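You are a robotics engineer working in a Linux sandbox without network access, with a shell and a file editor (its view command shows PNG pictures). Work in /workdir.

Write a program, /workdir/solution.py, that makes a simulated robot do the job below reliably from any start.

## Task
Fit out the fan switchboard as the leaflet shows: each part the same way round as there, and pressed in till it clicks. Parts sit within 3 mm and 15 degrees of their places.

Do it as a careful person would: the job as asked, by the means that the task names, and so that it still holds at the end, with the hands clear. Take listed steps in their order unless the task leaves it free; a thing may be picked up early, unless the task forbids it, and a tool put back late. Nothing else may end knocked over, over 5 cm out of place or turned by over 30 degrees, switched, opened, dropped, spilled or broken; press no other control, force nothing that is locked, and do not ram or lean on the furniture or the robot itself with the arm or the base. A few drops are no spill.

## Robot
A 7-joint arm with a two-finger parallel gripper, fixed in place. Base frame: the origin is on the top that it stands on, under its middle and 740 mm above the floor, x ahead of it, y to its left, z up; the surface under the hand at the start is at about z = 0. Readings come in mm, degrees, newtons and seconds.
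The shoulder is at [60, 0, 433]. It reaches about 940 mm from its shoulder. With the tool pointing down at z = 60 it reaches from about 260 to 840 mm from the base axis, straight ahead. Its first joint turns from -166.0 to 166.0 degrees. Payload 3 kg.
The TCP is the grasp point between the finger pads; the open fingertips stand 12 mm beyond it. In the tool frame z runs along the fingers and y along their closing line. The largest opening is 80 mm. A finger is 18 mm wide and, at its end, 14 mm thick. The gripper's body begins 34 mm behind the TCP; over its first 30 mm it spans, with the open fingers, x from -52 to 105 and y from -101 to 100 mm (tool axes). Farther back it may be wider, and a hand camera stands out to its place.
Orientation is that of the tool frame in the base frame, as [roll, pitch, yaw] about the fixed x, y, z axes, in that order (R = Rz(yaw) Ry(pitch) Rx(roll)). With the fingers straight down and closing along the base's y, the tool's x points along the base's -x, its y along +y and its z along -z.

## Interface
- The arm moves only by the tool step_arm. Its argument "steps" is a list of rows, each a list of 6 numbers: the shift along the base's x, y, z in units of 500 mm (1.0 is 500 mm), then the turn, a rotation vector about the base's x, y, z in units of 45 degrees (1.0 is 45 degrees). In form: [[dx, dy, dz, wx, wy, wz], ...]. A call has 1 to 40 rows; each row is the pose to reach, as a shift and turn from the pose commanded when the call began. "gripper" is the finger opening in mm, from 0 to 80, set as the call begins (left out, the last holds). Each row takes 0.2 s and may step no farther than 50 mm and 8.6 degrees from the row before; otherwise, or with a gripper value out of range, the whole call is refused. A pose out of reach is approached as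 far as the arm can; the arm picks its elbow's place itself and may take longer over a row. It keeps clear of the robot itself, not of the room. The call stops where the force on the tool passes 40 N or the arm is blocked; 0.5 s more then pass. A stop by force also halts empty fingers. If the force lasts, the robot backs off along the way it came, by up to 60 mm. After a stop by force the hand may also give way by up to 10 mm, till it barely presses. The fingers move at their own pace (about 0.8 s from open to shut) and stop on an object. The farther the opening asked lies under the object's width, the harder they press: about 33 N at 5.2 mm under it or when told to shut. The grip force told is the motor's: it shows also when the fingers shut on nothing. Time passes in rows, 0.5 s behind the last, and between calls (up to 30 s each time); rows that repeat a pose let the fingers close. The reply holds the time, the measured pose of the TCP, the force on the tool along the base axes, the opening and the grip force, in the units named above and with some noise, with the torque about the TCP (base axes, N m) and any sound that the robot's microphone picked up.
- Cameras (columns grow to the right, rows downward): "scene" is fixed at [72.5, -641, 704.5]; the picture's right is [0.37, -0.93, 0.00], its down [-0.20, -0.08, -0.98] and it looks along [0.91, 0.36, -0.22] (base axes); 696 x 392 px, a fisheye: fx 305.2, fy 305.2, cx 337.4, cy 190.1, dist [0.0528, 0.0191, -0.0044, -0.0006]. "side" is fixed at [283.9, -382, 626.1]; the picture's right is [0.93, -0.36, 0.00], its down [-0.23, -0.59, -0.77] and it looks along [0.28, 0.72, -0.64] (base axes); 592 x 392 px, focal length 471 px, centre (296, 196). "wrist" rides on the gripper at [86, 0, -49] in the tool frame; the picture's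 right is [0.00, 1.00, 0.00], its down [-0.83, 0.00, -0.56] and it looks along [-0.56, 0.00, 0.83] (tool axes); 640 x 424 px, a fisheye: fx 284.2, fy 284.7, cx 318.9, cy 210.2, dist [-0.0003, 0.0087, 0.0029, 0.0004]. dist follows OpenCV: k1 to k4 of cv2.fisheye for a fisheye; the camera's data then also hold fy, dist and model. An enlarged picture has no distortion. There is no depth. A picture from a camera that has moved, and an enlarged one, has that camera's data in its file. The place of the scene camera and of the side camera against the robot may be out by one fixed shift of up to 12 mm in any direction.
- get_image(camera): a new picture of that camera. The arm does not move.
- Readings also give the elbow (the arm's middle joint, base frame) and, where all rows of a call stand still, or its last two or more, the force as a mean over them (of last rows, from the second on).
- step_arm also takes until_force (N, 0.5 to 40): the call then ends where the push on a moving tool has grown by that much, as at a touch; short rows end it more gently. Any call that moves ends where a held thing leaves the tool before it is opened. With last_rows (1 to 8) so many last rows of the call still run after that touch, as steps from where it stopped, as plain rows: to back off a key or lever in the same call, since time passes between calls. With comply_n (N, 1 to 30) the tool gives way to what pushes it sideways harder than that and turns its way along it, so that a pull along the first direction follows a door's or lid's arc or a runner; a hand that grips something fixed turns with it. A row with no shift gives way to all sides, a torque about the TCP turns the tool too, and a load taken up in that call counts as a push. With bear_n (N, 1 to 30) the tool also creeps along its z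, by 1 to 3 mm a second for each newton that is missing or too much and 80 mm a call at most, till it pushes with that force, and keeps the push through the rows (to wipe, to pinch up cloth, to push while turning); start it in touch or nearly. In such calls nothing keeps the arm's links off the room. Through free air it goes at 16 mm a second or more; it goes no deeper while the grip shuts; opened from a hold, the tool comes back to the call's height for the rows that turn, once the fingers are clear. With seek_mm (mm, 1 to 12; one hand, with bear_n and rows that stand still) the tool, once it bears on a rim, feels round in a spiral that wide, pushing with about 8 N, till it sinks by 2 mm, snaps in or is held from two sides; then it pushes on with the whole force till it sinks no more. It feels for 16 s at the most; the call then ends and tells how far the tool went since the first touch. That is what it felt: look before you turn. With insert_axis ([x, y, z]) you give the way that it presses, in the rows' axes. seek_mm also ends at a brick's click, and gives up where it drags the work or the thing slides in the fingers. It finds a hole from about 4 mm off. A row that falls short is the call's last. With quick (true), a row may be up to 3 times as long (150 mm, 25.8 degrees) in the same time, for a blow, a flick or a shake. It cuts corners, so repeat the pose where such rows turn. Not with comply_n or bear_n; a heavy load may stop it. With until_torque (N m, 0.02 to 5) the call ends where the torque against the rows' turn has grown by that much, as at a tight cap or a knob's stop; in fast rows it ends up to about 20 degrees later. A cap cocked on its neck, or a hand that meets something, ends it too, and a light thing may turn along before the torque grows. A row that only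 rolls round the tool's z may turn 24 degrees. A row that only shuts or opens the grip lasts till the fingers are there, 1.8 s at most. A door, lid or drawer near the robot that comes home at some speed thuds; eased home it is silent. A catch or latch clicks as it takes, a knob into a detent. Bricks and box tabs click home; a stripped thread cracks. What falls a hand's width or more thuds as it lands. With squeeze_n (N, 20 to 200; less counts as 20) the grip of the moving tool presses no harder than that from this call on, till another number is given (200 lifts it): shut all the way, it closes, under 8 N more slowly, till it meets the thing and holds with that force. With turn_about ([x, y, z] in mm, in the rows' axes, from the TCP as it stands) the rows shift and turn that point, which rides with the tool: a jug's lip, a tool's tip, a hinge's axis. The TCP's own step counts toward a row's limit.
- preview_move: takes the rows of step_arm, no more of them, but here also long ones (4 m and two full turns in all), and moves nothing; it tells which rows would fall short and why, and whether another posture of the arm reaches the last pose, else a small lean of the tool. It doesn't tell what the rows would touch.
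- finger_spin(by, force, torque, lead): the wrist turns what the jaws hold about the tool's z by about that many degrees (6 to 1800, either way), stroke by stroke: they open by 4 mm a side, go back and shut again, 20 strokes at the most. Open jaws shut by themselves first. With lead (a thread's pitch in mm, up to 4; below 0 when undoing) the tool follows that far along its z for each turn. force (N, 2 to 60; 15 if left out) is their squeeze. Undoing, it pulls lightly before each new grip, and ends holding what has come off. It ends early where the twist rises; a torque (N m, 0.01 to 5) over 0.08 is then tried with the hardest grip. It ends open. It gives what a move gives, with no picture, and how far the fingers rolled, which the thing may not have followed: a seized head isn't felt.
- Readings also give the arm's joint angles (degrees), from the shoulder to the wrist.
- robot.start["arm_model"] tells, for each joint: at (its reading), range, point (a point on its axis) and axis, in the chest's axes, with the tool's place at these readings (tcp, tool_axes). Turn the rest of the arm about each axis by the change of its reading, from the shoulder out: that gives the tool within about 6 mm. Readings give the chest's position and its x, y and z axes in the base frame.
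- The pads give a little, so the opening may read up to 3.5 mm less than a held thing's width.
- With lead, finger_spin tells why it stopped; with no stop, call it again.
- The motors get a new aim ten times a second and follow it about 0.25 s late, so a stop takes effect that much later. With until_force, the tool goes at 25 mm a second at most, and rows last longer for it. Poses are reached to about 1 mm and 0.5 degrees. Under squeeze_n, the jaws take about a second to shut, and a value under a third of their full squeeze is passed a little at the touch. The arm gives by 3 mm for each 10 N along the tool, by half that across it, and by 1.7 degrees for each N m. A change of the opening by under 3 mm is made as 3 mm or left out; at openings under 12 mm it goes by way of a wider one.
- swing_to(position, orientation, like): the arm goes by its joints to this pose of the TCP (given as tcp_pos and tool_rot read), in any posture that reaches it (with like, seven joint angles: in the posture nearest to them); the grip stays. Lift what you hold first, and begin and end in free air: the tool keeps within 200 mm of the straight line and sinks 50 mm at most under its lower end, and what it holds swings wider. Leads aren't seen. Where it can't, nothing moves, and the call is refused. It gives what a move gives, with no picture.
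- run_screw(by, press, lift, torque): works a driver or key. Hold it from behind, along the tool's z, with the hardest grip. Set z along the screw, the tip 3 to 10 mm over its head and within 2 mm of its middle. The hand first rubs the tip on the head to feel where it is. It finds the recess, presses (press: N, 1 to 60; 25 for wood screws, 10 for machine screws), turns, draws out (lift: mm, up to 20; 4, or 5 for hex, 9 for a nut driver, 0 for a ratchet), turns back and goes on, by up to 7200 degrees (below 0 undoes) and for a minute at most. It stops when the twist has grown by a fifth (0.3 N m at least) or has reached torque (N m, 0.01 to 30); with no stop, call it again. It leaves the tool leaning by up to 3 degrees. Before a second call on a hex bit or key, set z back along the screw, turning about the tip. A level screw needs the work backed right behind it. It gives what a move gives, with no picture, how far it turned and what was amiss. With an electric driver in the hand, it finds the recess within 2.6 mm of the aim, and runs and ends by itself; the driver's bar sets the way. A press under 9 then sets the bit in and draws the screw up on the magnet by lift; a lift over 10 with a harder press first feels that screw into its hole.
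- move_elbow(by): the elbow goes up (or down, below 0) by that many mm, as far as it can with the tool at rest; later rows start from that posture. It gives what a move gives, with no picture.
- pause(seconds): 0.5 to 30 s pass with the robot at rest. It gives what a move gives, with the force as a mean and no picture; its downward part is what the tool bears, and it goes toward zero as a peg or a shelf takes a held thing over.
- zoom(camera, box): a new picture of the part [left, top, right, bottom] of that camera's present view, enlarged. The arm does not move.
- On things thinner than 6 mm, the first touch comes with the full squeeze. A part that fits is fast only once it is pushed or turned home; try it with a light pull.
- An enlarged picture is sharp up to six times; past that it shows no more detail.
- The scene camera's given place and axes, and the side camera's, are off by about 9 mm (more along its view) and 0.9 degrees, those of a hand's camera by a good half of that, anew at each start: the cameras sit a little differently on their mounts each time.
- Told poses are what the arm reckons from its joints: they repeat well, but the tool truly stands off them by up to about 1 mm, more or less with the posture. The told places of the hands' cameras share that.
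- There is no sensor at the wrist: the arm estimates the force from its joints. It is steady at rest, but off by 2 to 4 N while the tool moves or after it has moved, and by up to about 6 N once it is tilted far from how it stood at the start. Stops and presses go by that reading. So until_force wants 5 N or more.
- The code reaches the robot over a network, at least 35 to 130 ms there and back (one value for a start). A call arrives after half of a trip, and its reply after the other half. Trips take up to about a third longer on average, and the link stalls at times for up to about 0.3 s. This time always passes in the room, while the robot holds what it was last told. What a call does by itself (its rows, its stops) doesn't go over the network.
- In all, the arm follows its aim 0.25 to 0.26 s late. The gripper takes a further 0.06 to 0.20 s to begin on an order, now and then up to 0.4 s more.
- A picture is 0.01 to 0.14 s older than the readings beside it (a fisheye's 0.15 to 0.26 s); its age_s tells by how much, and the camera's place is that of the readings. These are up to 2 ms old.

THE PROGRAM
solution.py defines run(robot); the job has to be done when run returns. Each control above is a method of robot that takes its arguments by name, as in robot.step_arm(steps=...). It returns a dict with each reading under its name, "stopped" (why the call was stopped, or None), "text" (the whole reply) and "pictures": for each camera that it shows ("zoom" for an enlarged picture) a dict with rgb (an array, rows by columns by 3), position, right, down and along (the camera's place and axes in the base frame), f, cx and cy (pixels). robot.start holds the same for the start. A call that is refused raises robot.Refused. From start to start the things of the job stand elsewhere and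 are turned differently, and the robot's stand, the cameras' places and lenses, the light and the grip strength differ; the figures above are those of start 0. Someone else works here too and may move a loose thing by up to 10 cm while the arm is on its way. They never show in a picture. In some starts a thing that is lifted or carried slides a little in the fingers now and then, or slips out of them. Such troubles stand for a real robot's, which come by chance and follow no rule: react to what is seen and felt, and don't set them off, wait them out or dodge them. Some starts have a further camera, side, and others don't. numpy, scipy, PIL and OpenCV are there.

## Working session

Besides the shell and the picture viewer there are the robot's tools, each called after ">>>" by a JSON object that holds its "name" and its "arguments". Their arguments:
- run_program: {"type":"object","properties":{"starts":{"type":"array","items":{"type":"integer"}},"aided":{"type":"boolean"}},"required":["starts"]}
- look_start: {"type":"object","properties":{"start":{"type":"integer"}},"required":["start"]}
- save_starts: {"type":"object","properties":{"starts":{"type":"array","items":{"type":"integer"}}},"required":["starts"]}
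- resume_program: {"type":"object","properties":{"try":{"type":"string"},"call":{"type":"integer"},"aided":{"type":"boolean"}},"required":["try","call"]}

Start 0 reads:
clock: 0.0
tcp_pos: [216.1, 363.5, 341.1]
tool_rot: [180.0, 0.0, 180.0]
wrist_force: [0.0, 0.0, 0.0]
torque: [0.0, 0.0, 0.0]
width: 80.1
finger_force: 0.1
joint angles: [65.3, -18.9, 1.5, 153.4, 0.7, 45.4, 66.3]
elbow: [47.9, -21.1, 759.0]
chest position: [-0.0, -0.1, 432.9]
chest axes: [[1.0, -0.0002, 0.0], [0.0002, 1.0, 0.0], [0.0, 0.0, 1.0]]
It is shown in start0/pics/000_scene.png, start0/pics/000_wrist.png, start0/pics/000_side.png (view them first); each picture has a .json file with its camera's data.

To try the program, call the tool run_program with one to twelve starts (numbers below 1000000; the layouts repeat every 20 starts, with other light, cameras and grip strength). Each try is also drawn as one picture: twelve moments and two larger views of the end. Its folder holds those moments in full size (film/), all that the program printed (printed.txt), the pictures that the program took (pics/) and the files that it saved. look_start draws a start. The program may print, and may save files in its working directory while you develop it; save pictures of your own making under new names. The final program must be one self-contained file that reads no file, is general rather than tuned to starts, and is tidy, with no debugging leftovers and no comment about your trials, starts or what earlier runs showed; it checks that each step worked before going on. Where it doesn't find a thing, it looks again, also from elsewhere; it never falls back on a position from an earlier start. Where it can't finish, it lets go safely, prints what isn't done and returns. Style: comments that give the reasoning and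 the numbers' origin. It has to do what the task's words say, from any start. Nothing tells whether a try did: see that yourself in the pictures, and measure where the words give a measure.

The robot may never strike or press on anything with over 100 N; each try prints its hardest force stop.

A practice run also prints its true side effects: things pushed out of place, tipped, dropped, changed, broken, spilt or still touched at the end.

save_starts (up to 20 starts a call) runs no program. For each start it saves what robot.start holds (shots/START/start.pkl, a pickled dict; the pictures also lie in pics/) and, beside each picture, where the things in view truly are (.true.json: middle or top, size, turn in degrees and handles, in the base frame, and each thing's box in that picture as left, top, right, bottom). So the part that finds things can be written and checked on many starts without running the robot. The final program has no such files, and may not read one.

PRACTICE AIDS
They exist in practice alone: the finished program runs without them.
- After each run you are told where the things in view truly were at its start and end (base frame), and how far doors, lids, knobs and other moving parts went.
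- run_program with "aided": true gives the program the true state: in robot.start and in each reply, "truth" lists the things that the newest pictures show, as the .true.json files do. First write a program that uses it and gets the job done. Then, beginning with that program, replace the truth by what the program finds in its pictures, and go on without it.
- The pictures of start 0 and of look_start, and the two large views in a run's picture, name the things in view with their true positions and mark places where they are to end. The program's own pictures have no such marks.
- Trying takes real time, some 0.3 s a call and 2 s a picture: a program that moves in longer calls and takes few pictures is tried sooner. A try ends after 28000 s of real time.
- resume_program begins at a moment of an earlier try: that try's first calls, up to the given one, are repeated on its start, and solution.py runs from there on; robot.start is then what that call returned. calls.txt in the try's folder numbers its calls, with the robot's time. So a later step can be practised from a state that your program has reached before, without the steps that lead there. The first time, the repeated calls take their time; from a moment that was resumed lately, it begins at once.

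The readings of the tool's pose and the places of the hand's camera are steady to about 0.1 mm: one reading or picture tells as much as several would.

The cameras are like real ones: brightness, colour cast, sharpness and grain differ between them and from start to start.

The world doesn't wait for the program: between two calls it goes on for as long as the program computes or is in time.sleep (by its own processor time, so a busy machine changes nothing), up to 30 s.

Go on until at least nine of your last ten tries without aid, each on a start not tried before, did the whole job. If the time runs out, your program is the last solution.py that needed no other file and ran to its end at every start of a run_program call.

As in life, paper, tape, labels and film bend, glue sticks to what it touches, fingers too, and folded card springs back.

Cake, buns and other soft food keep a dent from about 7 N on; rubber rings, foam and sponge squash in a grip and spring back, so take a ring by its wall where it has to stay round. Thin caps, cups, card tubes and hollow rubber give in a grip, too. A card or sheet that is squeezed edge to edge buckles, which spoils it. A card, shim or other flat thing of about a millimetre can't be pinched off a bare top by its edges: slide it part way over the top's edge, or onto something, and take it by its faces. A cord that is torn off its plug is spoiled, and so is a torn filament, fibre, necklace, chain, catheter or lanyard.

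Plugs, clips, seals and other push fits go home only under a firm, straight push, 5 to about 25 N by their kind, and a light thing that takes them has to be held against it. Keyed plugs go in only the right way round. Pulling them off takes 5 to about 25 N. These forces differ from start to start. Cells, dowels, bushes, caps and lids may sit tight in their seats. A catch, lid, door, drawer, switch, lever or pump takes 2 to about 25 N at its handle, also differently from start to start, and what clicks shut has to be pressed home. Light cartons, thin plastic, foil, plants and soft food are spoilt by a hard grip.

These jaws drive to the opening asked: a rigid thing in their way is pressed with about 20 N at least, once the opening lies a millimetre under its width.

```bash
cd /workdir; ls -laR . | head -50; for f in start0/pics/*.json; do echo $f; cat $f; echo; done; nproc; free -g; python3 -V; python3 -c "import cv2, numpy, scipy; print(cv2.__version__, numpy.__version__, scipy.__version__)"
```

```text
.:
total 16
drwxr-xr-x  4 agent agent 4096 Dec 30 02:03 .
drwxr-xr-x 22 root  root  4096 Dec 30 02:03 ..
drwxr-xr-x  2 agent agent 4096 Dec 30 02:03 pics
drwxr-xr-x  3 agent agent 4096 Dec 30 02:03 start0

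./pics:
total 8
drwxr-xr-x 2 agent agent 4096 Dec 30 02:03 .
drwxr-xr-x 4 agent agent 4096 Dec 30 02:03 ..

./start0:
total 12
drwxr-xr-x 3 agent agent 4096 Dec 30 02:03 .
drwxr-xr-x 4 agent agent 4096 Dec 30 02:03 ..
drwxr-xr-x 2 agent agent 4096 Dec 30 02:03 pics

./start0/pics:
total 1088
drwxr-xr-x 2 agent agent   4096 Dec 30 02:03 .
drwxr-xr-x 3 agent agent   4096 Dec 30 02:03 ..
-rw-r--r-- 1 agent agent    271 Jan  1  1970 000_scene.json
-rw-r--r-- 1 agent agent 289649 Jan  1  1970 000_scene.png
-rw-r--r-- 1 agent agent    194 Jan  1  1970 000_side.json
-rw-r--r-- 1 agent agent 385381 Jan  1  1970 000_side.png
-rw-r--r-- 1 agent agent    268 Jan  1  1970 000_wrist.json
-rw-r--r-- 1 agent agent 409874 Jan  1  1970 000_wrist.png
start0/pics/000_scene.json
{"position": [72.5, -641.0, 704.5], "right": [0.3684, -0.9297, 0.0], "down": [-0.2044, -0.081, -0.9755], "along": [0.9069, 0.3594, -0.2198], "f": 305.2, "cx": 337.4, "cy": 190.1, "fy": 305.2, "dist": [0.0528, 0.0191, -0.0044, -0.0006], "model": "fisheye", "age_s": 0.241}
start0/pics/000_side.json
{"position": [283.9, -382.0, 626.1], "right": [0.9311, -0.3648, 0.0], "down": [-0.232, -0.592, -0.7718], "along": [0.2816, 0.7186, -0.6359], "f": 470.8, "cx": 296.0, "cy": 196.0, "age_s": 0.077}
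start0/pics/000_wrist.json
{"position": [131.0, 362.1, 390.1], "right": [0.0008, 1.0, 0.0008], "down": [0.8262, -0.0011, 0.5633], "along": [0.5633, 0.0002, -0.8262], "f": 284.2, "cx": 318.9, "cy": 210.2, "fy": 284.7, "dist": [-0.0003, 0.0087, 0.0029, 0.0004], "model": "fisheye", "age_s": 0.243}
2
               total        used        free      shared  buff/cache   available
Mem:               3           0           3           0           0           3
Swap:              0           0           0
Python 3.13.15
4.12.0 2.3.5 1.16.1
```

View /workdir/start0/pics/000_scene.png

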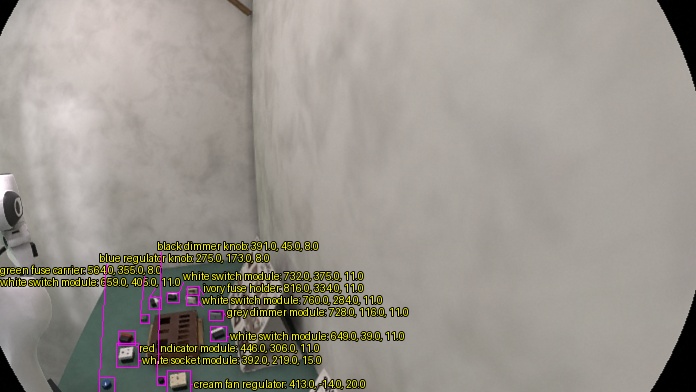

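View /workdir/start0/pics/000_wrist.png

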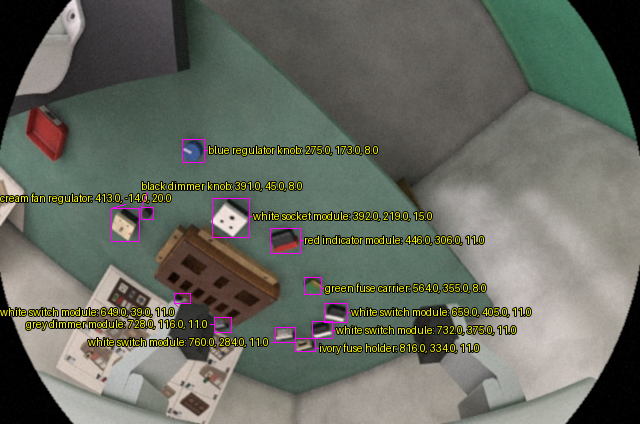

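View /workdir/start0/pics/000_side.png

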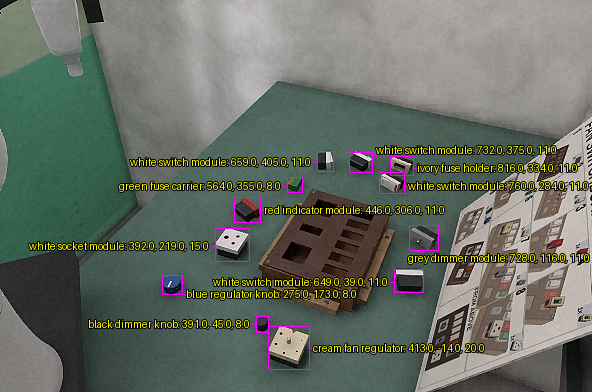

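>>> {"name": "save_starts", "arguments": {"starts": [0,1,2,3,4,5,6,7,8,9,10,11,12,13,14,15,16,17,18,19]}}

```text
shots/0: start.pkl, pics/000_scene.true.json, pics/000_wrist.true.json, pics/000_side.true.json
shots/1: start.pkl, pics/000_scene.true.json, pics/000_wrist.true.json, pics/000_side.true.json
shots/2: start.pkl, pics/000_scene.true.json, pics/000_wrist.true.json, pics/000_side.true.json
shots/3: start.pkl, pics/000_scene.true.json, pics/000_wrist.true.json, pics/000_side.true.json
shots/4: start.pkl, pics/000_scene.true.json, pics/000_wrist.true.json, pics/000_side.true.json
shots/5: start.pkl, pics/000_scene.true.json, pics/000_wrist.true.json, pics/000_side.true.json
shots/6: start.pkl, pics/000_scene.true.json, pics/000_wrist.true.json, pics/000_side.true.json
shots/7: start.pkl, pics/000_scene.true.json, pics/000_wrist.true.json, pics/000_side.true.json
shots/8: start.pkl, pics/000_scene.true.json, pics/000_wrist.true.json, pics/000_side.true.json
shots/9: start.pkl, pics/000_scene.true.json, pics/000_wrist.true.json, pics/000_side.true.json
shots/10: start.pkl, pics/000_scene.true.json, pics/000_wrist.true.json, pics/000_side.true.json
shots/11: start.pkl, pics/000_scene.true.json, pics/000_wrist.true.json, pics/000_side.true.json
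shots/12: start.pkl, pics/000_scene.true.json, pics/000_wrist.true.json, pics/000_side.true.json
shots/13: start.pkl, pics/000_scene.true.json, pics/000_wrist.true.json, pics/000_side.true.json
shots/14: start.pkl, pics/000_scene.true.json, pics/000_wrist.true.json, pics/000_side.true.json
shots/15: start.pkl, pics/000_scene.true.json, pics/000_wrist.true.json, pics/000_side.true.json
shots/16: start.pkl, pics/000_scene.true.json, pics/000_wrist.true.json, pics/000_side.true.json
shots/17: start.pkl, pics/000_scene.true.json, pics/000_wrist.true.json, pics/000_side.true.json
shots/18: start.pkl, pics/000_scene.true.json, pics/000_wrist.true.json, pics/000_side.true.json
shots/19: start.pkl, pics/000_scene.true.json, pics/000_wrist.true.json, pics/000_side.true.json
```

>>> {"name": "look_start", "arguments": {"start": 1}}

```text
clock: 0.0
tcp_pos: [222.1, 414.6, 256.4]
tool_rot: [-180.0, -0.1, 180.0]
wrist_force: [0.0, 0.0, 0.0]
torque: [0.0, 0.0, 0.0]
width: 80.0
finger_force: 0.0
joint angles: [68.3, 0.7, 0.3, 147.8, 0.1, 31.5, 68.6]
elbow: [92.0, 81.0, 748.2]
chest position: [0.0, -0.3, 433.1]
chest axes: [[1.0, 0.0, 0.0], [0.0, 1.0, 0.0], [0.0, 0.0, 1.0]]
pictures: runs/002_start1/pics/000_scene.png, runs/002_start1/pics/000_wrist.png, runs/002_start1/pics/000_side.png
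```

```bash
cd /workdir; ls -R shots/0 runs; cat shots/0/pics/000_side.true.json; echo; python3 -c "
import pickle
d=pickle.load(open('shots/0/start.pkl','rb'))
for k,v in d.items():
    if k=='pictures':
        for c,p in v.items(): print(c,{a:(b if a!='rgb' else b.shape) for a,b in p.items()})
    else: print(k,':',v)
"
```

```text
runs:
002_start1

runs/002_start1:
pics

runs/002_start1/pics:
000_scene.json
000_scene.png
000_side.json
000_side.png
000_wrist.json
000_wrist.png

shots/0:
pics
start.pkl

shots/0/pics:
000_scene.json
000_scene.png
000_scene.true.json
000_side.json
000_side.png
000_side.true.json
000_wrist.json
000_wrist.png
000_wrist.true.json
{"time_s": 0.0, "things": [{"name": "white switch module", "centre": [760.0, 284.0, 11.0], "size": [23.0, 45.0, 35.0], "yaw": 22.0, "tilt": 83, "foot_top_z": [-2.0, 25.0], "box": [379, 172, 404, 193]}, {"name": "white switch module", "centre": [659.0, 405.0, 11.0], "size": [23.0, 45.0, 35.0], "yaw": 156.0, "tilt": 83, "foot_top_z": [-2.0, 25.0], "box": [317, 151, 333, 171]}, {"name": "white switch module", "centre": [649.0, 39.0, 11.0], "size": [23.0, 45.0, 35.0], "yaw": -114.0, "tilt": 83, "foot_top_z": [-2.0, 25.0], "box": [394, 269, 423, 292]}, {"name": "white switch module", "centre": [732.0, 375.0, 11.0], "size": [23.0, 45.0, 35.0], "yaw": -154.0, "tilt": 83, "foot_top_z": [-2.0, 25.0], "box": [349, 152, 372, 172]}, {"name": "red indicator module", "centre": [446.0, 306.0, 11.0], "size": [23.0, 45.0, 34.0], "yaw": -159.0, "tilt": 83, "foot_top_z": [-2.0, 24.0], "box": [234, 197, 260, 222]}, {"name": "ivory fuse holder", "centre": [816.0, 334.0, 11.0], "size": [23.0, 45.0, 30.0], "yaw": 32.0, "tilt": 83, "foot_top_z": [-2.0, 24.0], "box": [390, 156, 413, 175]}, {"name": "cream fan regulator", "centre": [413.0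, -14.0, 20.0], "size": [46.0, 45.0, 40.0], "yaw": -43.0, "tilt": 0, "foot_top_z": [0.0, 40.0], "box": [268, 326, 309, 369]}, {"name": "grey dimmer module", "centre": [728.0, 116.0, 11.0], "size": [23.0, 45.0, 40.0], "yaw": 25.0, "tilt": 83, "foot_top_z": [-2.0, 25.0], "box": [409, 225, 438, 250]}, {"name": "white socket module", "centre": [392.0, 219.0, 15.0], "size": [46.0, 45.0, 30.0], "yaw": 48.0, "tilt": 0, "foot_top_z": [0.0, 30.0], "box": [215, 228, 249, 261]}, {"name": "green fuse carrier", "centre": [564.0, 355.0, 8.0], "size": [16.0, 32.0, 26.0], "yaw": 138.0, "tilt": 90, "foot_top_z": [0.0, 16.0], "box": [287, 177, 302, 192]}, {"name": "blue regulator knob", "centre": [275.0, 173.0, 8.0], "size": [29.0, 29.0, 16.0], "yaw": 148.0, "tilt": 0, "foot_top_z": [0.0, 16.0], "box": [162, 275, 182, 294]}, {"name": "black dimmer knob", "centre": [391.0, 45.0, 8.0], "size": [18.0, 18.0, 16.0], "yaw": 174.0, "tilt": 0, "foot_top_z": [0.0, 16.0], "box": [256, 316, 268, 332]}]}
stopped : None
text : clock: 0.0
tcp_pos: [216.1, 363.5, 341.1]
tool_rot: [180.0, 0.0, 180.0]
wrist_force: [0.0, 0.0, 0.0]
torque: [0.0, 0.0, 0.0]
width: 80.1
finger_force: 0.1
joint angles: [65.3, -18.9, 1.5, 153.4, 0.7, 45.4, 66.3]
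elbow: [47.9, -21.1, 759.0]
chest position: [-0.0, -0.1, 432.9]
chest axes: [[1.0, -0.0002, 0.0], [0.0002, 1.0, 0.0], [0.0, 0.0, 1.0]]
clock : 0.0
tcp_pos : [216.1, 363.5, 341.1]
tool_rot : [180.0, 0.0, 180.0]
wrist_force : [0.0, 0.0, 0.0]
torque : [0.0, 0.0, 0.0]
width : 80.1
finger_force : 0.1
joint angles : [65.3, -18.9, 1.5, 153.4, 0.7, 45.4, 66.3]
elbow : [47.9, -21.1, 759.0]
chest position : [-0.0, -0.1, 432.9]
chest axes : [[1.0, -0.0002, 0.0], [0.0002, 1.0, 0.0], [0.0, 0.0, 1.0]]
scene {'position': array([  72.5, -641. ,  704.5]), 'right': array([ 0.3684, -0.9297,  0.    ]), 'down': array([-0.2044, -0.081 , -0.9755]), 'along': array([ 0.9069,  0.3594, -0.2198]), 'f': 305.2, 'cx': 337.4, 'cy': 190.1, 'fy': 305.2, 'dist': array([ 0.0528,  0.0191, -0.0044, -0.0006]), 'model': 'fisheye', 'age_s': 0.241, 'rgb': (392, 696, 3)}
wrist {'position': array([131. , 362.1, 390.1]), 'right': array([8.e-04, 1.e+00, 8.e-04]), 'down': array([ 0.8262, -0.0011,  0.5633]), 'along': array([ 5.633e-01,  2.000e-04, -8.262e-01]), 'f': 284.2, 'cx': 318.9, 'cy': 210.2, 'fy': 284.7, 'dist': array([-0.0003,  0.0087,  0.0029,  0.0004]), 'model': 'fisheye', 'age_s': 0.243, 'rgb': (424, 640, 3)}
side {'position': array([ 283.9, -382. ,  626.1]), 'right': array([ 0.9311, -0.3648,  0.    ]), 'down': array([-0.232 , -0.592 , -0.7718]), 'along': array([ 0.2816,  0.7186, -0.6359]), 'f': 470.8, 'cx': 296.0, 'cy': 196.0, 'age_s': 0.077, 'rgb': (392, 592, 3)}
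arm_model : {'at': [65.26, -18.87, 1.54, 153.4, 0.67, 45.43, 66.28], 'range': [[-164.0, 164.0], [-99.0, 99.0], [-164.0, 164.0], [6.0, 174.0], [-164.0, 164.0], [-33.0, 179.0], [-209.0, 119.0]], 'point': [[60.0, 0.0, 0.0], [60.0, 0.0, 0.0], [17.2, -92.8, 299.0], [47.9, -21.0, 325.7], [180.6, 282.8, 115.2], [180.6, 282.8, 115.2], [216.1, 363.4, 8.3]], 'axis': [[0.0, 0.0, 1.0], [-0.9082, 0.4184, 0.0], [-0.1354, -0.2938, 0.9462], [-0.9186, 0.3952, -0.0087], [0.2873, 0.6524, -0.7013], [-0.9153, 0.4027, -0.0004], [0.0006, 0.0005, -1.0]], 'slides': [False, False, False, False, False, False, False], 'tcp': [216.1, 363.5, -91.7], 'tool_axes': [[-1.0, 0.0005, -0.0006], [0.0005, 1.0, 0.0005], [0.0006, 0.0005, -1.0]]}
```

View /workdir/runs/002_start1/pics/000_side.png

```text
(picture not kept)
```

View /workdir/runs/002_start1/pics/000_wrist.png

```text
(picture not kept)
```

```bash
cd /workdir; mkdir -p v; cat > sheet.py <<'E'
import pickle,cv2,numpy as np,json
for cam in ['side','wrist','scene']:
  for part in range(2):
    ims=[]
    for s in range(part*10,part*10+10):
        d=pickle.load(open(f'shots/{s}/start.pkl','rb'))
        p=d['pictures'].get(cam)
        im=cv2.resize(p['rgb'][:,:,::-1],(600,400)) if p else np.zeros((400,600,3),np.uint8)
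        im=im.copy(); cv2.putText(im,str(s),(5,30),0,1,(0,255,255),2)
        ims.append(im)
    ims+= [np.zeros_like(ims[0])]*2
    cv2.imwrite(f'v/sheet_{cam}{part}.png',np.vstack([np.hstack(ims[i*3:i*3+3]) for i in range(4)]))
for s in range(20):
    d=pickle.load(open(f'shots/{s}/start.pkl','rb'))
    print('==',s,d['tcp_pos'],d['tool_rot'],d['chest position'],{c:(p['rgb'].shape[:2],p['f'],p['position'].tolist()) for c,p in d['pictures'].items()})
E
python3 sheet.py
```

```text
== 0 [216.1, 363.5, 341.1] [180.0, 0.0, 180.0] [-0.0, -0.1, 432.9] {'scene': ((392, 696), 305.2, [72.5, -641.0, 704.5]), 'wrist': ((424, 640), 284.2, [131.0, 362.1, 390.1]), 'side': ((392, 592), 470.8, [283.9, -382.0, 626.1])}
== 1 [222.1, 414.6, 256.4] [-180.0, -0.1, 180.0] [0.0, -0.3, 433.1] {'scene': ((392, 696), 305.2, [242.5, 494.4, 701.3]), 'wrist': ((424, 640), 284.2, [136.1, 413.7, 305.2]), 'side': ((392, 592), 516.1, [472.5, 818.9, 867.3])}
== 2 [201.6, 442.1, 297.4] [-180.0, 0.0, 180.0] [0.1, -0.1, 433.0] {'scene': ((392, 696), 305.2, [411.2, 633.8, 694.8]), 'wrist': ((424, 640), 284.2, [114.9, 441.2, 346.2]), 'side': ((392, 592), 407.6, [274.7, -363.4, 775.9])}
== 3 [123.3, 398.0, 351.6] [-180.0, 0.0, -180.0] [0.0, -0.0, 433.2] {'scene': ((392, 696), 305.2, [412.6, -483.9, 696.2]), 'wrist': ((424, 640), 284.2, [38.8, 397.7, 400.3]), 'side': ((392, 592), 378.9, [-81.4, 895.2, 918.1])}
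== 4 [6.1, -546.1, 266.4] [180.0, 0.0, -180.0] [-0.1, 0.1, 433.0] {'scene': ((392, 696), 305.2, [401.9, -636.6, 529.3]), 'wrist': ((424, 640), 284.2, [-76.5, -545.1, 311.8]), 'side': ((392, 592), 466.6, [19.1, -1065.3, 749.2])}
== 5 [301.0, 408.7, 262.9] [180.0, 0.0, 180.0] [-0.1, -0.1, 433.0] {'scene': ((392, 696), 305.2, [410.3, 479.9, 539.9]), 'wrist': ((424, 640), 284.2, [213.6, 408.2, 311.8]), 'side': ((392, 592), 444.5, [533.5, 724.1, 868.3])}
== 6 [516.8, 215.4, 350.1] [180.0, 0.0, 180.0] [0.1, 0.1, 433.2] {'scene': ((392, 696), 305.2, [410.3, 478.2, 544.4]), 'wrist': ((424, 640), 284.2, [432.3, 215.6, 399.0]), 'side': ((392, 592), 538.5, [81.4, -408.9, 605.8])}
== 7 [183.1, 414.6, 331.7] [-180.0, 0.0, 180.0] [0.1, -0.0, 433.0] {'scene': ((392, 696), 305.2, [73.1, -644.1, 703.3]), 'wrist': ((424, 640), 284.2, [95.6, 414.6, 380.6]), 'side': ((392, 592), 406.4, [268.3, -176.7, 882.7])}
== 8 [336.1, -263.7, 295.5] [-180.0, 0.1, 179.9] [0.0, 0.1, 433.0] {'scene': ((392, 696), 305.2, [415.2, 480.4, 548.3]), 'wrist': ((424, 640), 284.2, [250.3, -261.8, 344.1]), 'side': ((392, 592), 400.3, [-284.7, -377.0, 749.9])}
== 9 [492.4, -233.6, 256.9] [180.0, 0.0, 179.9] [0.1, 0.1, 432.8] {'scene': ((392, 696), 305.2, [50.8, 633.6, 531.5]), 'wrist': ((424, 640), 284.2, [406.5, -232.1, 305.9]), 'side': ((392, 592), 467.7, [1.1, -408.5, 660.5])}
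== 10 [479.3, 72.3, 290.7] [-180.0, -0.1, 179.9] [-0.0, -0.2, 433.0] {'scene': ((392, 696), 305.2, [66.1, -651.2, 691.3]), 'wrist': ((424, 640), 284.2, [392.0, 72.6, 339.8]), 'side': ((392, 592), 538.5, [393.5, 757.4, 917.8])}
== 11 [185.6, 447.8, 316.1] [179.9, 0.1, -180.0] [0.1, 0.0, 433.1] {'scene': ((392, 696), 305.2, [411.7, 630.5, 540.1]), 'wrist': ((424, 640), 284.2, [99.1, 448.5, 364.9]), 'side': ((392, 592), 534.1, [-34.3, -396.4, 1204.1])}
== 12 [464.7, -153.2, 350.3] [-179.9, 0.1, 180.0] [0.1, 0.1, 432.9] {'scene': ((392, 696), 305.2, [240.3, 494.5, 696.9]), 'wrist': ((424, 640), 284.2, [381.1, -153.7, 397.4]), 'side': ((392, 592), 400.3, [-203.5, -296.4, 796.1])}
== 13 [426.9, 124.9, 326.9] [-180.0, 0.1, -180.0] [0.1, -0.0, 433.0] {'scene': ((392, 696), 305.2, [71.1, -647.5, 697.3]), 'wrist': ((424, 640), 284.2, [340.6, 126.0, 376.0]), 'side': ((392, 592), 527.4, [24.0, -291.1, 831.7])}
== 14 [413.8, 313.8, 355.6] [180.0, -0.1, 179.9] [0.2, -0.0, 433.0] {'scene': ((392, 696), 305.2, [72.0, 650.5, 698.6]), 'wrist': ((424, 640), 284.2, [327.1, 312.8, 404.4]), 'side': ((392, 592), 538.5, [56.6, -689.7, 910.0])}
== 15 [411.8, -190.2, 290.7] [-180.0, 0.0, 180.0] [-0.1, -0.0, 433.0] {'scene': ((392, 696), 305.2, [71.5, -488.5, 545.9]), 'wrist': ((424, 640), 284.2, [326.9, -190.4, 339.6]), 'side': ((392, 592), 420.7, [941.2, 191.1, 838.5])}
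== 16 [477.5, 170.9, 358.4] [-180.0, 0.0, 180.0] [0.0, 0.0, 433.1] {'scene': ((392, 696), 305.2, [49.5, -475.3, 551.4]), 'wrist': ((424, 640), 284.2, [392.4, 171.7, 407.0]), 'side': ((392, 592), 468.4, [-63.1, -414.1, 618.8])}
== 17 [312.6, 425.2, 254.6] [-180.0, 0.0, -180.0] [0.0, 0.1, 433.2] {'scene': ((392, 696), 305.2, [51.5, 654.1, 685.6]), 'wrist': ((424, 640), 284.2, [227.4, 426.1, 303.2]), 'side': ((392, 592), 498.2, [-142.5, 427.3, 1073.3])}
== 18 [104.3, -477.3, 354.6] [-179.9, 0.0, -179.9] [0.2, 0.0, 433.0] {'scene': ((392, 696), 305.2, [396.3, -498.8, 525.5]), 'wrist': ((424, 640), 284.2, [19.1, -476.6, 403.6]), 'side': ((392, 592), 434.0, [-248.7, -70.4, 809.5])}
== 19 [484.3, 281.1, 327.3] [-180.0, 0.0, 180.0] [-0.1, 0.1, 432.9] {'scene': ((392, 696), 305.2, [237.3, -492.1, 534.1]), 'wrist': ((424, 640), 284.2, [397.1, 280.2, 376.1]), 'side': ((392, 592), 406.1, [365.7, -352.4, 776.9])}
```

View /workdir/v/sheet_side0.png

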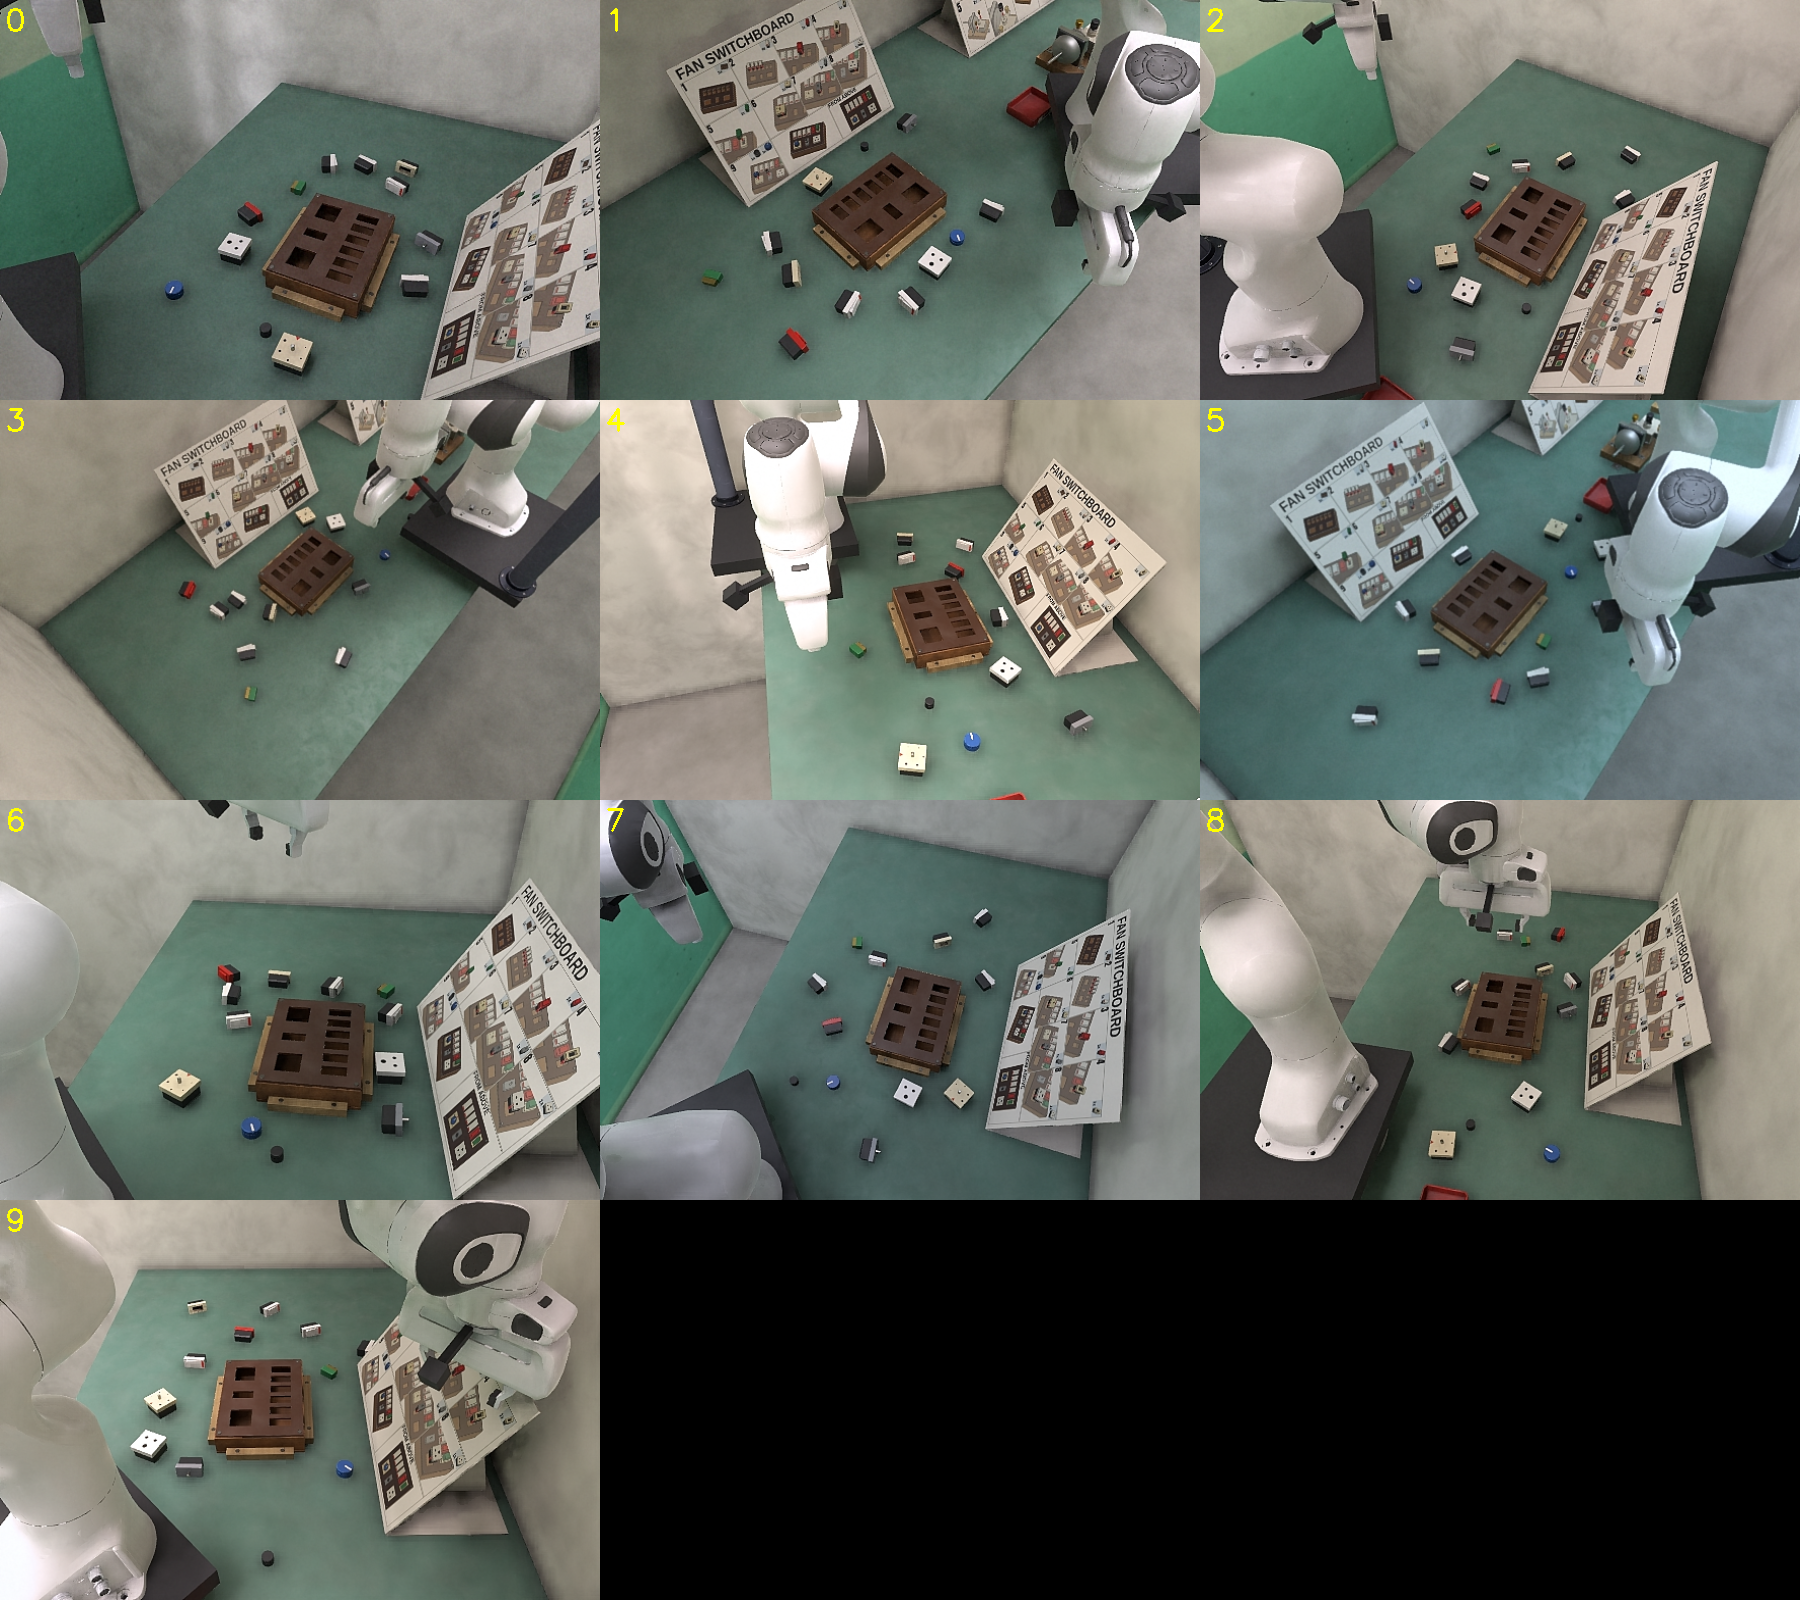

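View /workdir/v/sheet_side1.png

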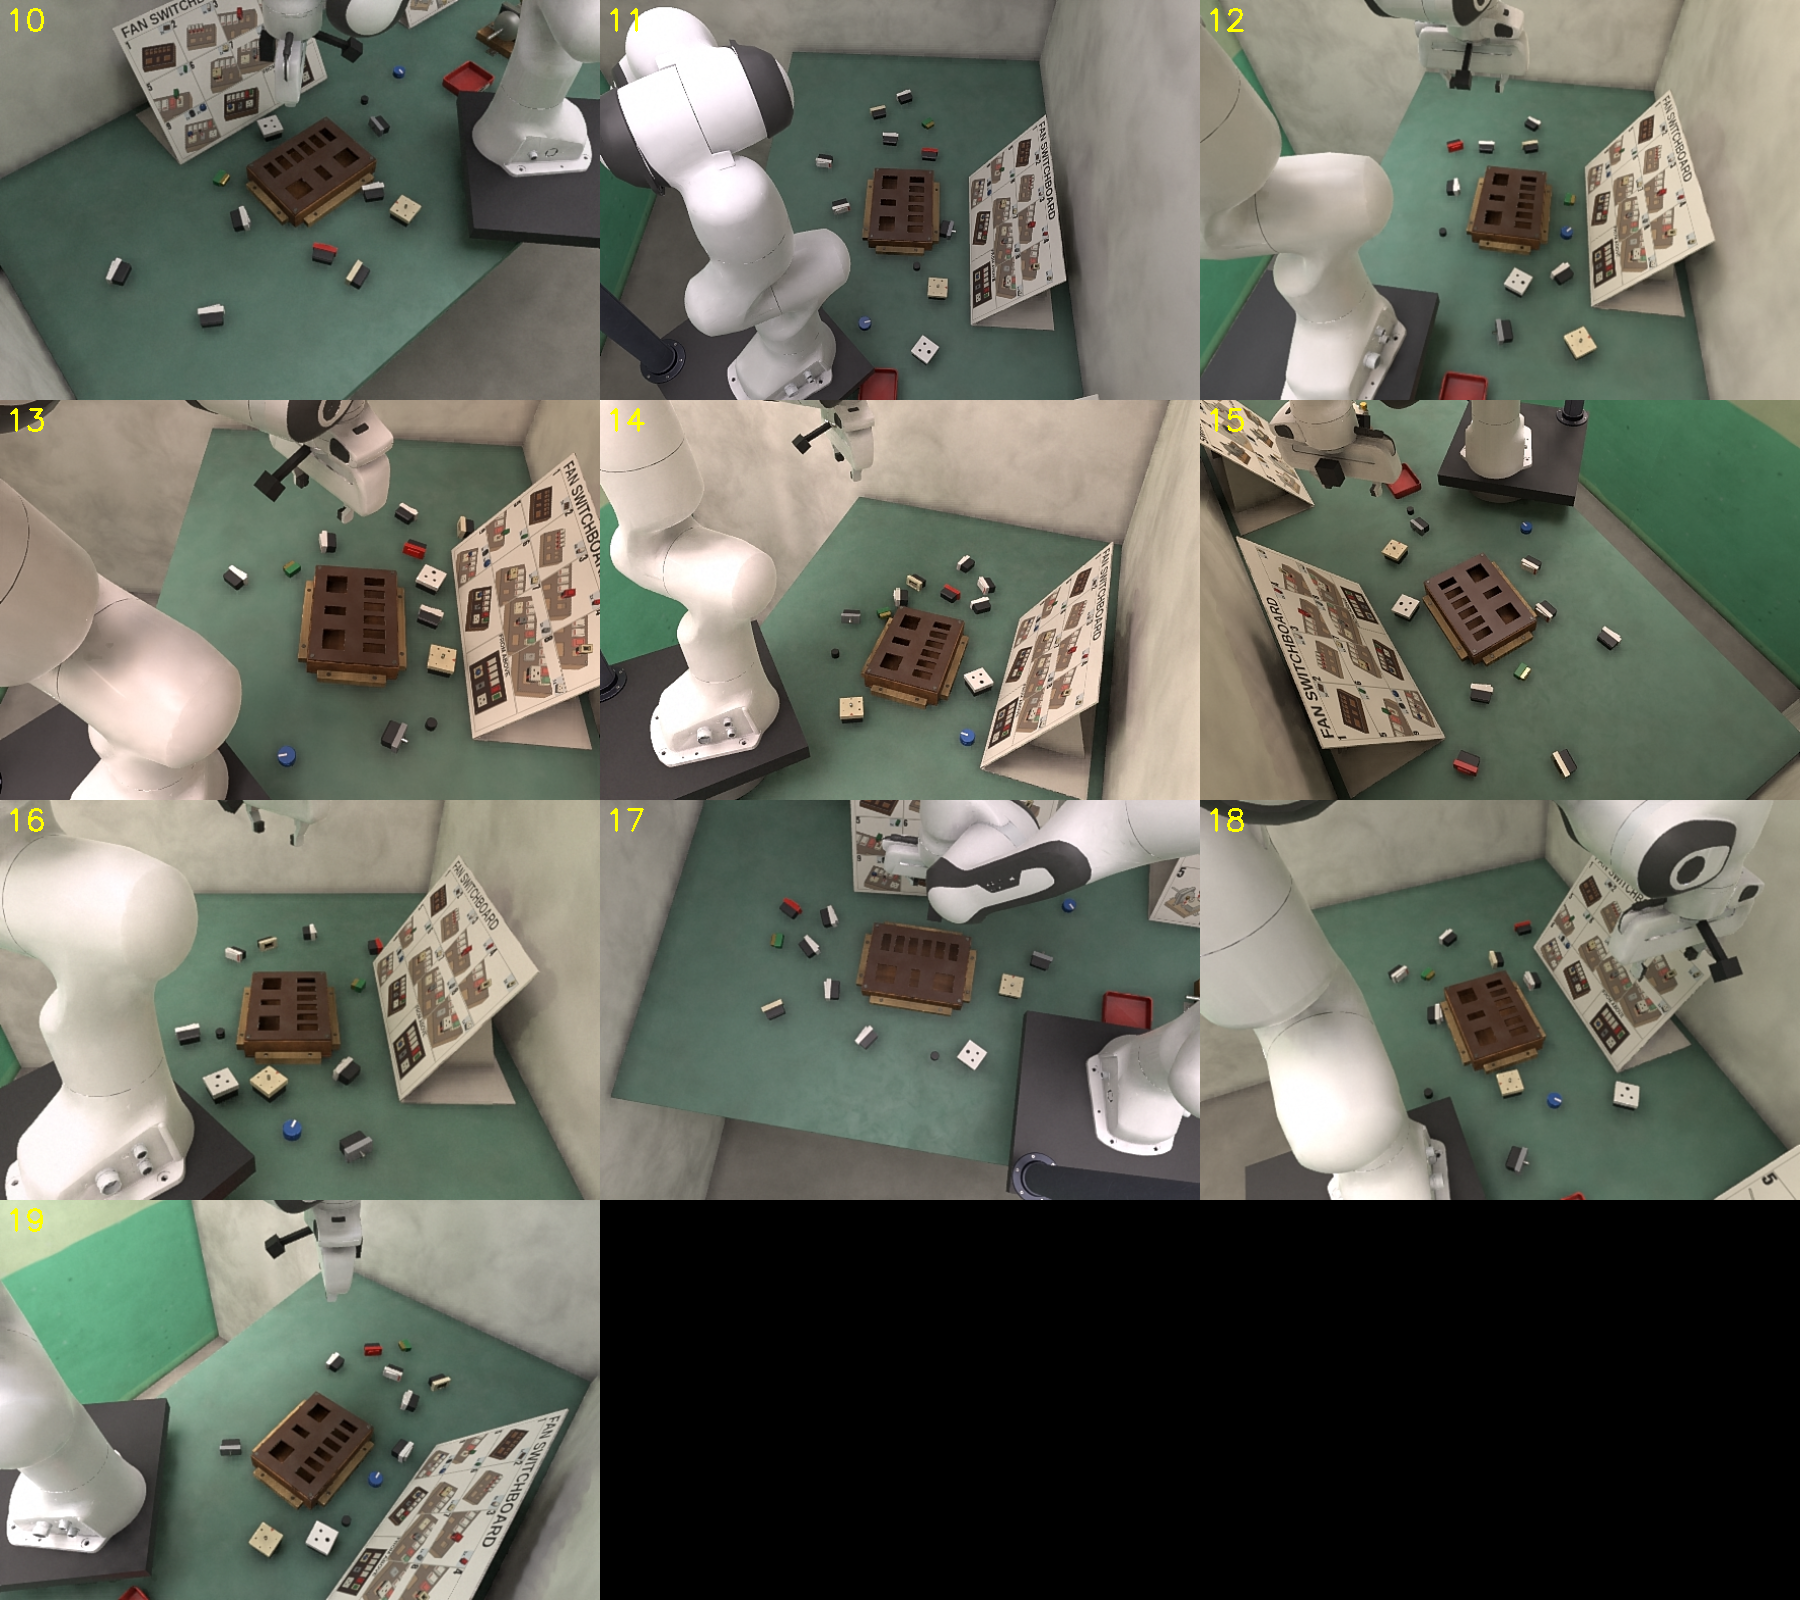

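```bash
cd /workdir; cat > tr.py <<'E'
import json,glob,numpy as np
def truth(s):
    T={}
    for f in glob.glob(f'shots/{s}/pics/*.true.json'):
        for t in json.load(open(f))['things']:
            T[(t['name'],tuple(t['centre']))]=t
    return sorted(T.values(),key=lambda t:t['name'])
if __name__=='__main__':
  names={}
  for s in range(20):
    T=truth(s)
    print('==',s,len(T), ' | '.join(f"{t['name'].split()[0][:3]}{t['name'].split()[1][:3]} {t['centre'][0]:.0f},{t['centre'][1]:.0f},{t['centre'][2]:.0f} y{t['yaw']:.0f} t{t.get('tilt')}" for t in T))
    for t in T: names.setdefault(t['name'],set()).add((tuple(t['size']),t.get('tilt'),tuple(t['foot_top_z']),tuple(k for k in t if k not in('name','centre','size','yaw','tilt','foot_top_z','box'))))
  for n in names: print(n,names[n])
E
python3 tr.py
```

```text
== 0 12 bladim 391,45,8 y174 t0 | blureg 275,173,8 y148 t0 | crefan 413,-14,20 y-43 t0 | grefus 564,355,8 y138 t90 | gredim 728,116,11 y25 t83 | ivofus 816,334,11 y32 t83 | redind 446,306,11 y-159 t83 | whisoc 392,219,15 y48 t0 | whiswi 760,284,11 y22 t83 | whiswi 659,405,11 y156 t83 | whiswi 649,39,11 y-114 t83 | whiswi 732,375,11 y-154 t83
== 1 13 bladim 560,8,8 y-22 t0 | blureg 367,251,8 y15 t0 | crefan 651,120,20 y-32 t0 | fanswi 518,189,23 y-135 t0 | grefus 827,342,8 y75 t90 | gredim 462,-64,11 y-34 t83 | ivofus 679,337,11 y11 t83 | redind 657,469,11 y45 t83 | whisoc 414,315,15 y-37 t0 | whiswi 294,187,11 y58 t83 | whiswi 458,388,11 y-138 t83 | whiswi 726,268,11 y-163 t83 | whiswi 569,394,11 y-27 t83
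== 2 12 bladim 421,-25,8 y16 t0 | blureg 212,75,8 y36 t0 | crefan 286,120,20 y-92 t0 | grefus 455,430,8 y107 t90 | gredim 285,-79,11 y64 t83 | ivofus 629,340,11 y-68 t83 | redind 361,241,11 y121 t83 | whisoc 313,30,15 y144 t0 | whiswi 723,190,11 y-72 t83 | whiswi 802,325,11 y-152 t83 | whiswi 510,350,11 y82 t83 | whiswi 398,321,11 y-132 t83
== 3 13 bladim 176,91,8 y-70 t0 | blureg 153,257,8 y77 t0 | crefan 410,311,20 y-18 t0 | fanswi 283,450,23 y-90 t0 | grefus 158,794,8 y34 t90 | gredim 137,391,11 y-24 t83 | ivofus 271,611,11 y31 t83 | redind 487,710,11 y26 t83 | whisoc 327,269,15 y-120 t0 | whiswi 363,641,11 y94 t83 | whiswi 50,580,11 y-164 t83 | whiswi 375,696,11 y-87 t83 | whiswi 238,728,11 y144 t83
== 4 14 bladim 202,-553,8 y68 t0 | blureg 252,-652,8 y-8 t0 | crefan 138,-665,20 y69 t0 | fanswi 283,-350,23 y-90 t0 | grefus 95,-383,8 y29 t90 | gredim 456,-667,11 y102 t83 | ivofus 295,-10,11 y-108 t83 | redind 381,-179,11 y-145 t83 | redscr 253,-815,12 y-90 t0 | whisoc 370,-525,15 y119 t0 | whiswi 451,-72,11 y46 t83 | whiswi 27,-199,11 y-127 t83 | whiswi 425,-367,11 y168 t83 | whiswi 276,-91,11 y99 t83
== 5 13 bladim 219,-86,8 y83 t0 | blureg 281,88,8 y5 t0 | crefan 293,-41,20 y53 t0 | fanswi 483,153,23 y-135 t0 | grefus 382,263,8 y-35 t90 | gredim 233,195,11 y93 t83 | ivofus 627,272,11 y86 t83 | redind 490,367,11 y155 t83 | whisoc 185,38,15 y-87 t0 | whiswi 755,381,11 y-102 t83 | whiswi 674,145,11 y-154 t83 | whiswi 409,346,11 y93 t83 | whiswi 535,5,11 y123 t83
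== 6 13 bladim 346,-10,8 y-135 t0 | blureg 345,51,8 y158 t0 | crefan 299,178,20 y-72 t0 | fanswi 518,118,23 y-135 t0 | grefus 750,181,8 y103 t90 | gredim 517,-68,11 y133 t83 | ivofus 605,340,11 y-138 t83 | redind 538,423,11 y0 t83 | whisoc 586,11,15 y48 t0 | whiswi 700,118,11 y106 t83 | whiswi 469,279,11 y63 t83 | whiswi 501,357,11 y-44 t83 | whiswi 674,253,11 y114 t83
== 7 12 bladim 211,189,8 y94 t0 | blureg 284,145,8 y87 t0 | crefan 505,-9,20 y107 t0 | grefus 492,455,8 y151 t90 | gredim 293,-19,11 y141 t83 | ivofus 688,357,11 y78 t83 | redind 338,266,11 y-104 t83 | whisoc 412,43,15 y125 t0 | whiswi 717,198,11 y-178 t83 | whiswi 353,388,11 y-166 t83 | whiswi 822,365,11 y-78 t83 | whiswi 516,382,11 y43 t83Traceback (most recent call last):
  File "/workdir/tr.py", line 12, in <module>
    print('==',s,len(T), ' | '.join(f"{t['name'].split()[0][:3]}{t['name'].split()[1][:3]} {t['centre'][0]:.0f},{t['centre'][1]:.0f},{t['centre'][2]:.0f} y{t['yaw']:.0f} t{t.get('tilt')}" for t in T))
                         ~~~~~~~~~~^^^^^^^^^^^^^^^^^^^^^^^^^^^^^^^^^^^^^^^^^^^^^^^^^^^^^^^^^^^^^^^^^^^^^^^^^^^^^^^^^^^^^^^^^^^^^^^^^^^^^^^^^^^^^^^^^^^^^^^^^^^^^^^^^^^^^^^^^^^^^^^^^^^^^^^^^^^^^^^^^^^^
  File "/workdir/tr.py", line 12, in <genexpr>
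    print('==',s,len(T), ' | '.join(f"{t['name'].split()[0][:3]}{t['name'].split()[1][:3]} {t['centre'][0]:.0f},{t['centre'][1]:.0f},{t['centre'][2]:.0f} y{t['yaw']:.0f} t{t.get('tilt')}" for t in T))
                                                                 ~~~~~~~~~~~~~~~~~^^^
IndexError: list index out of range
```

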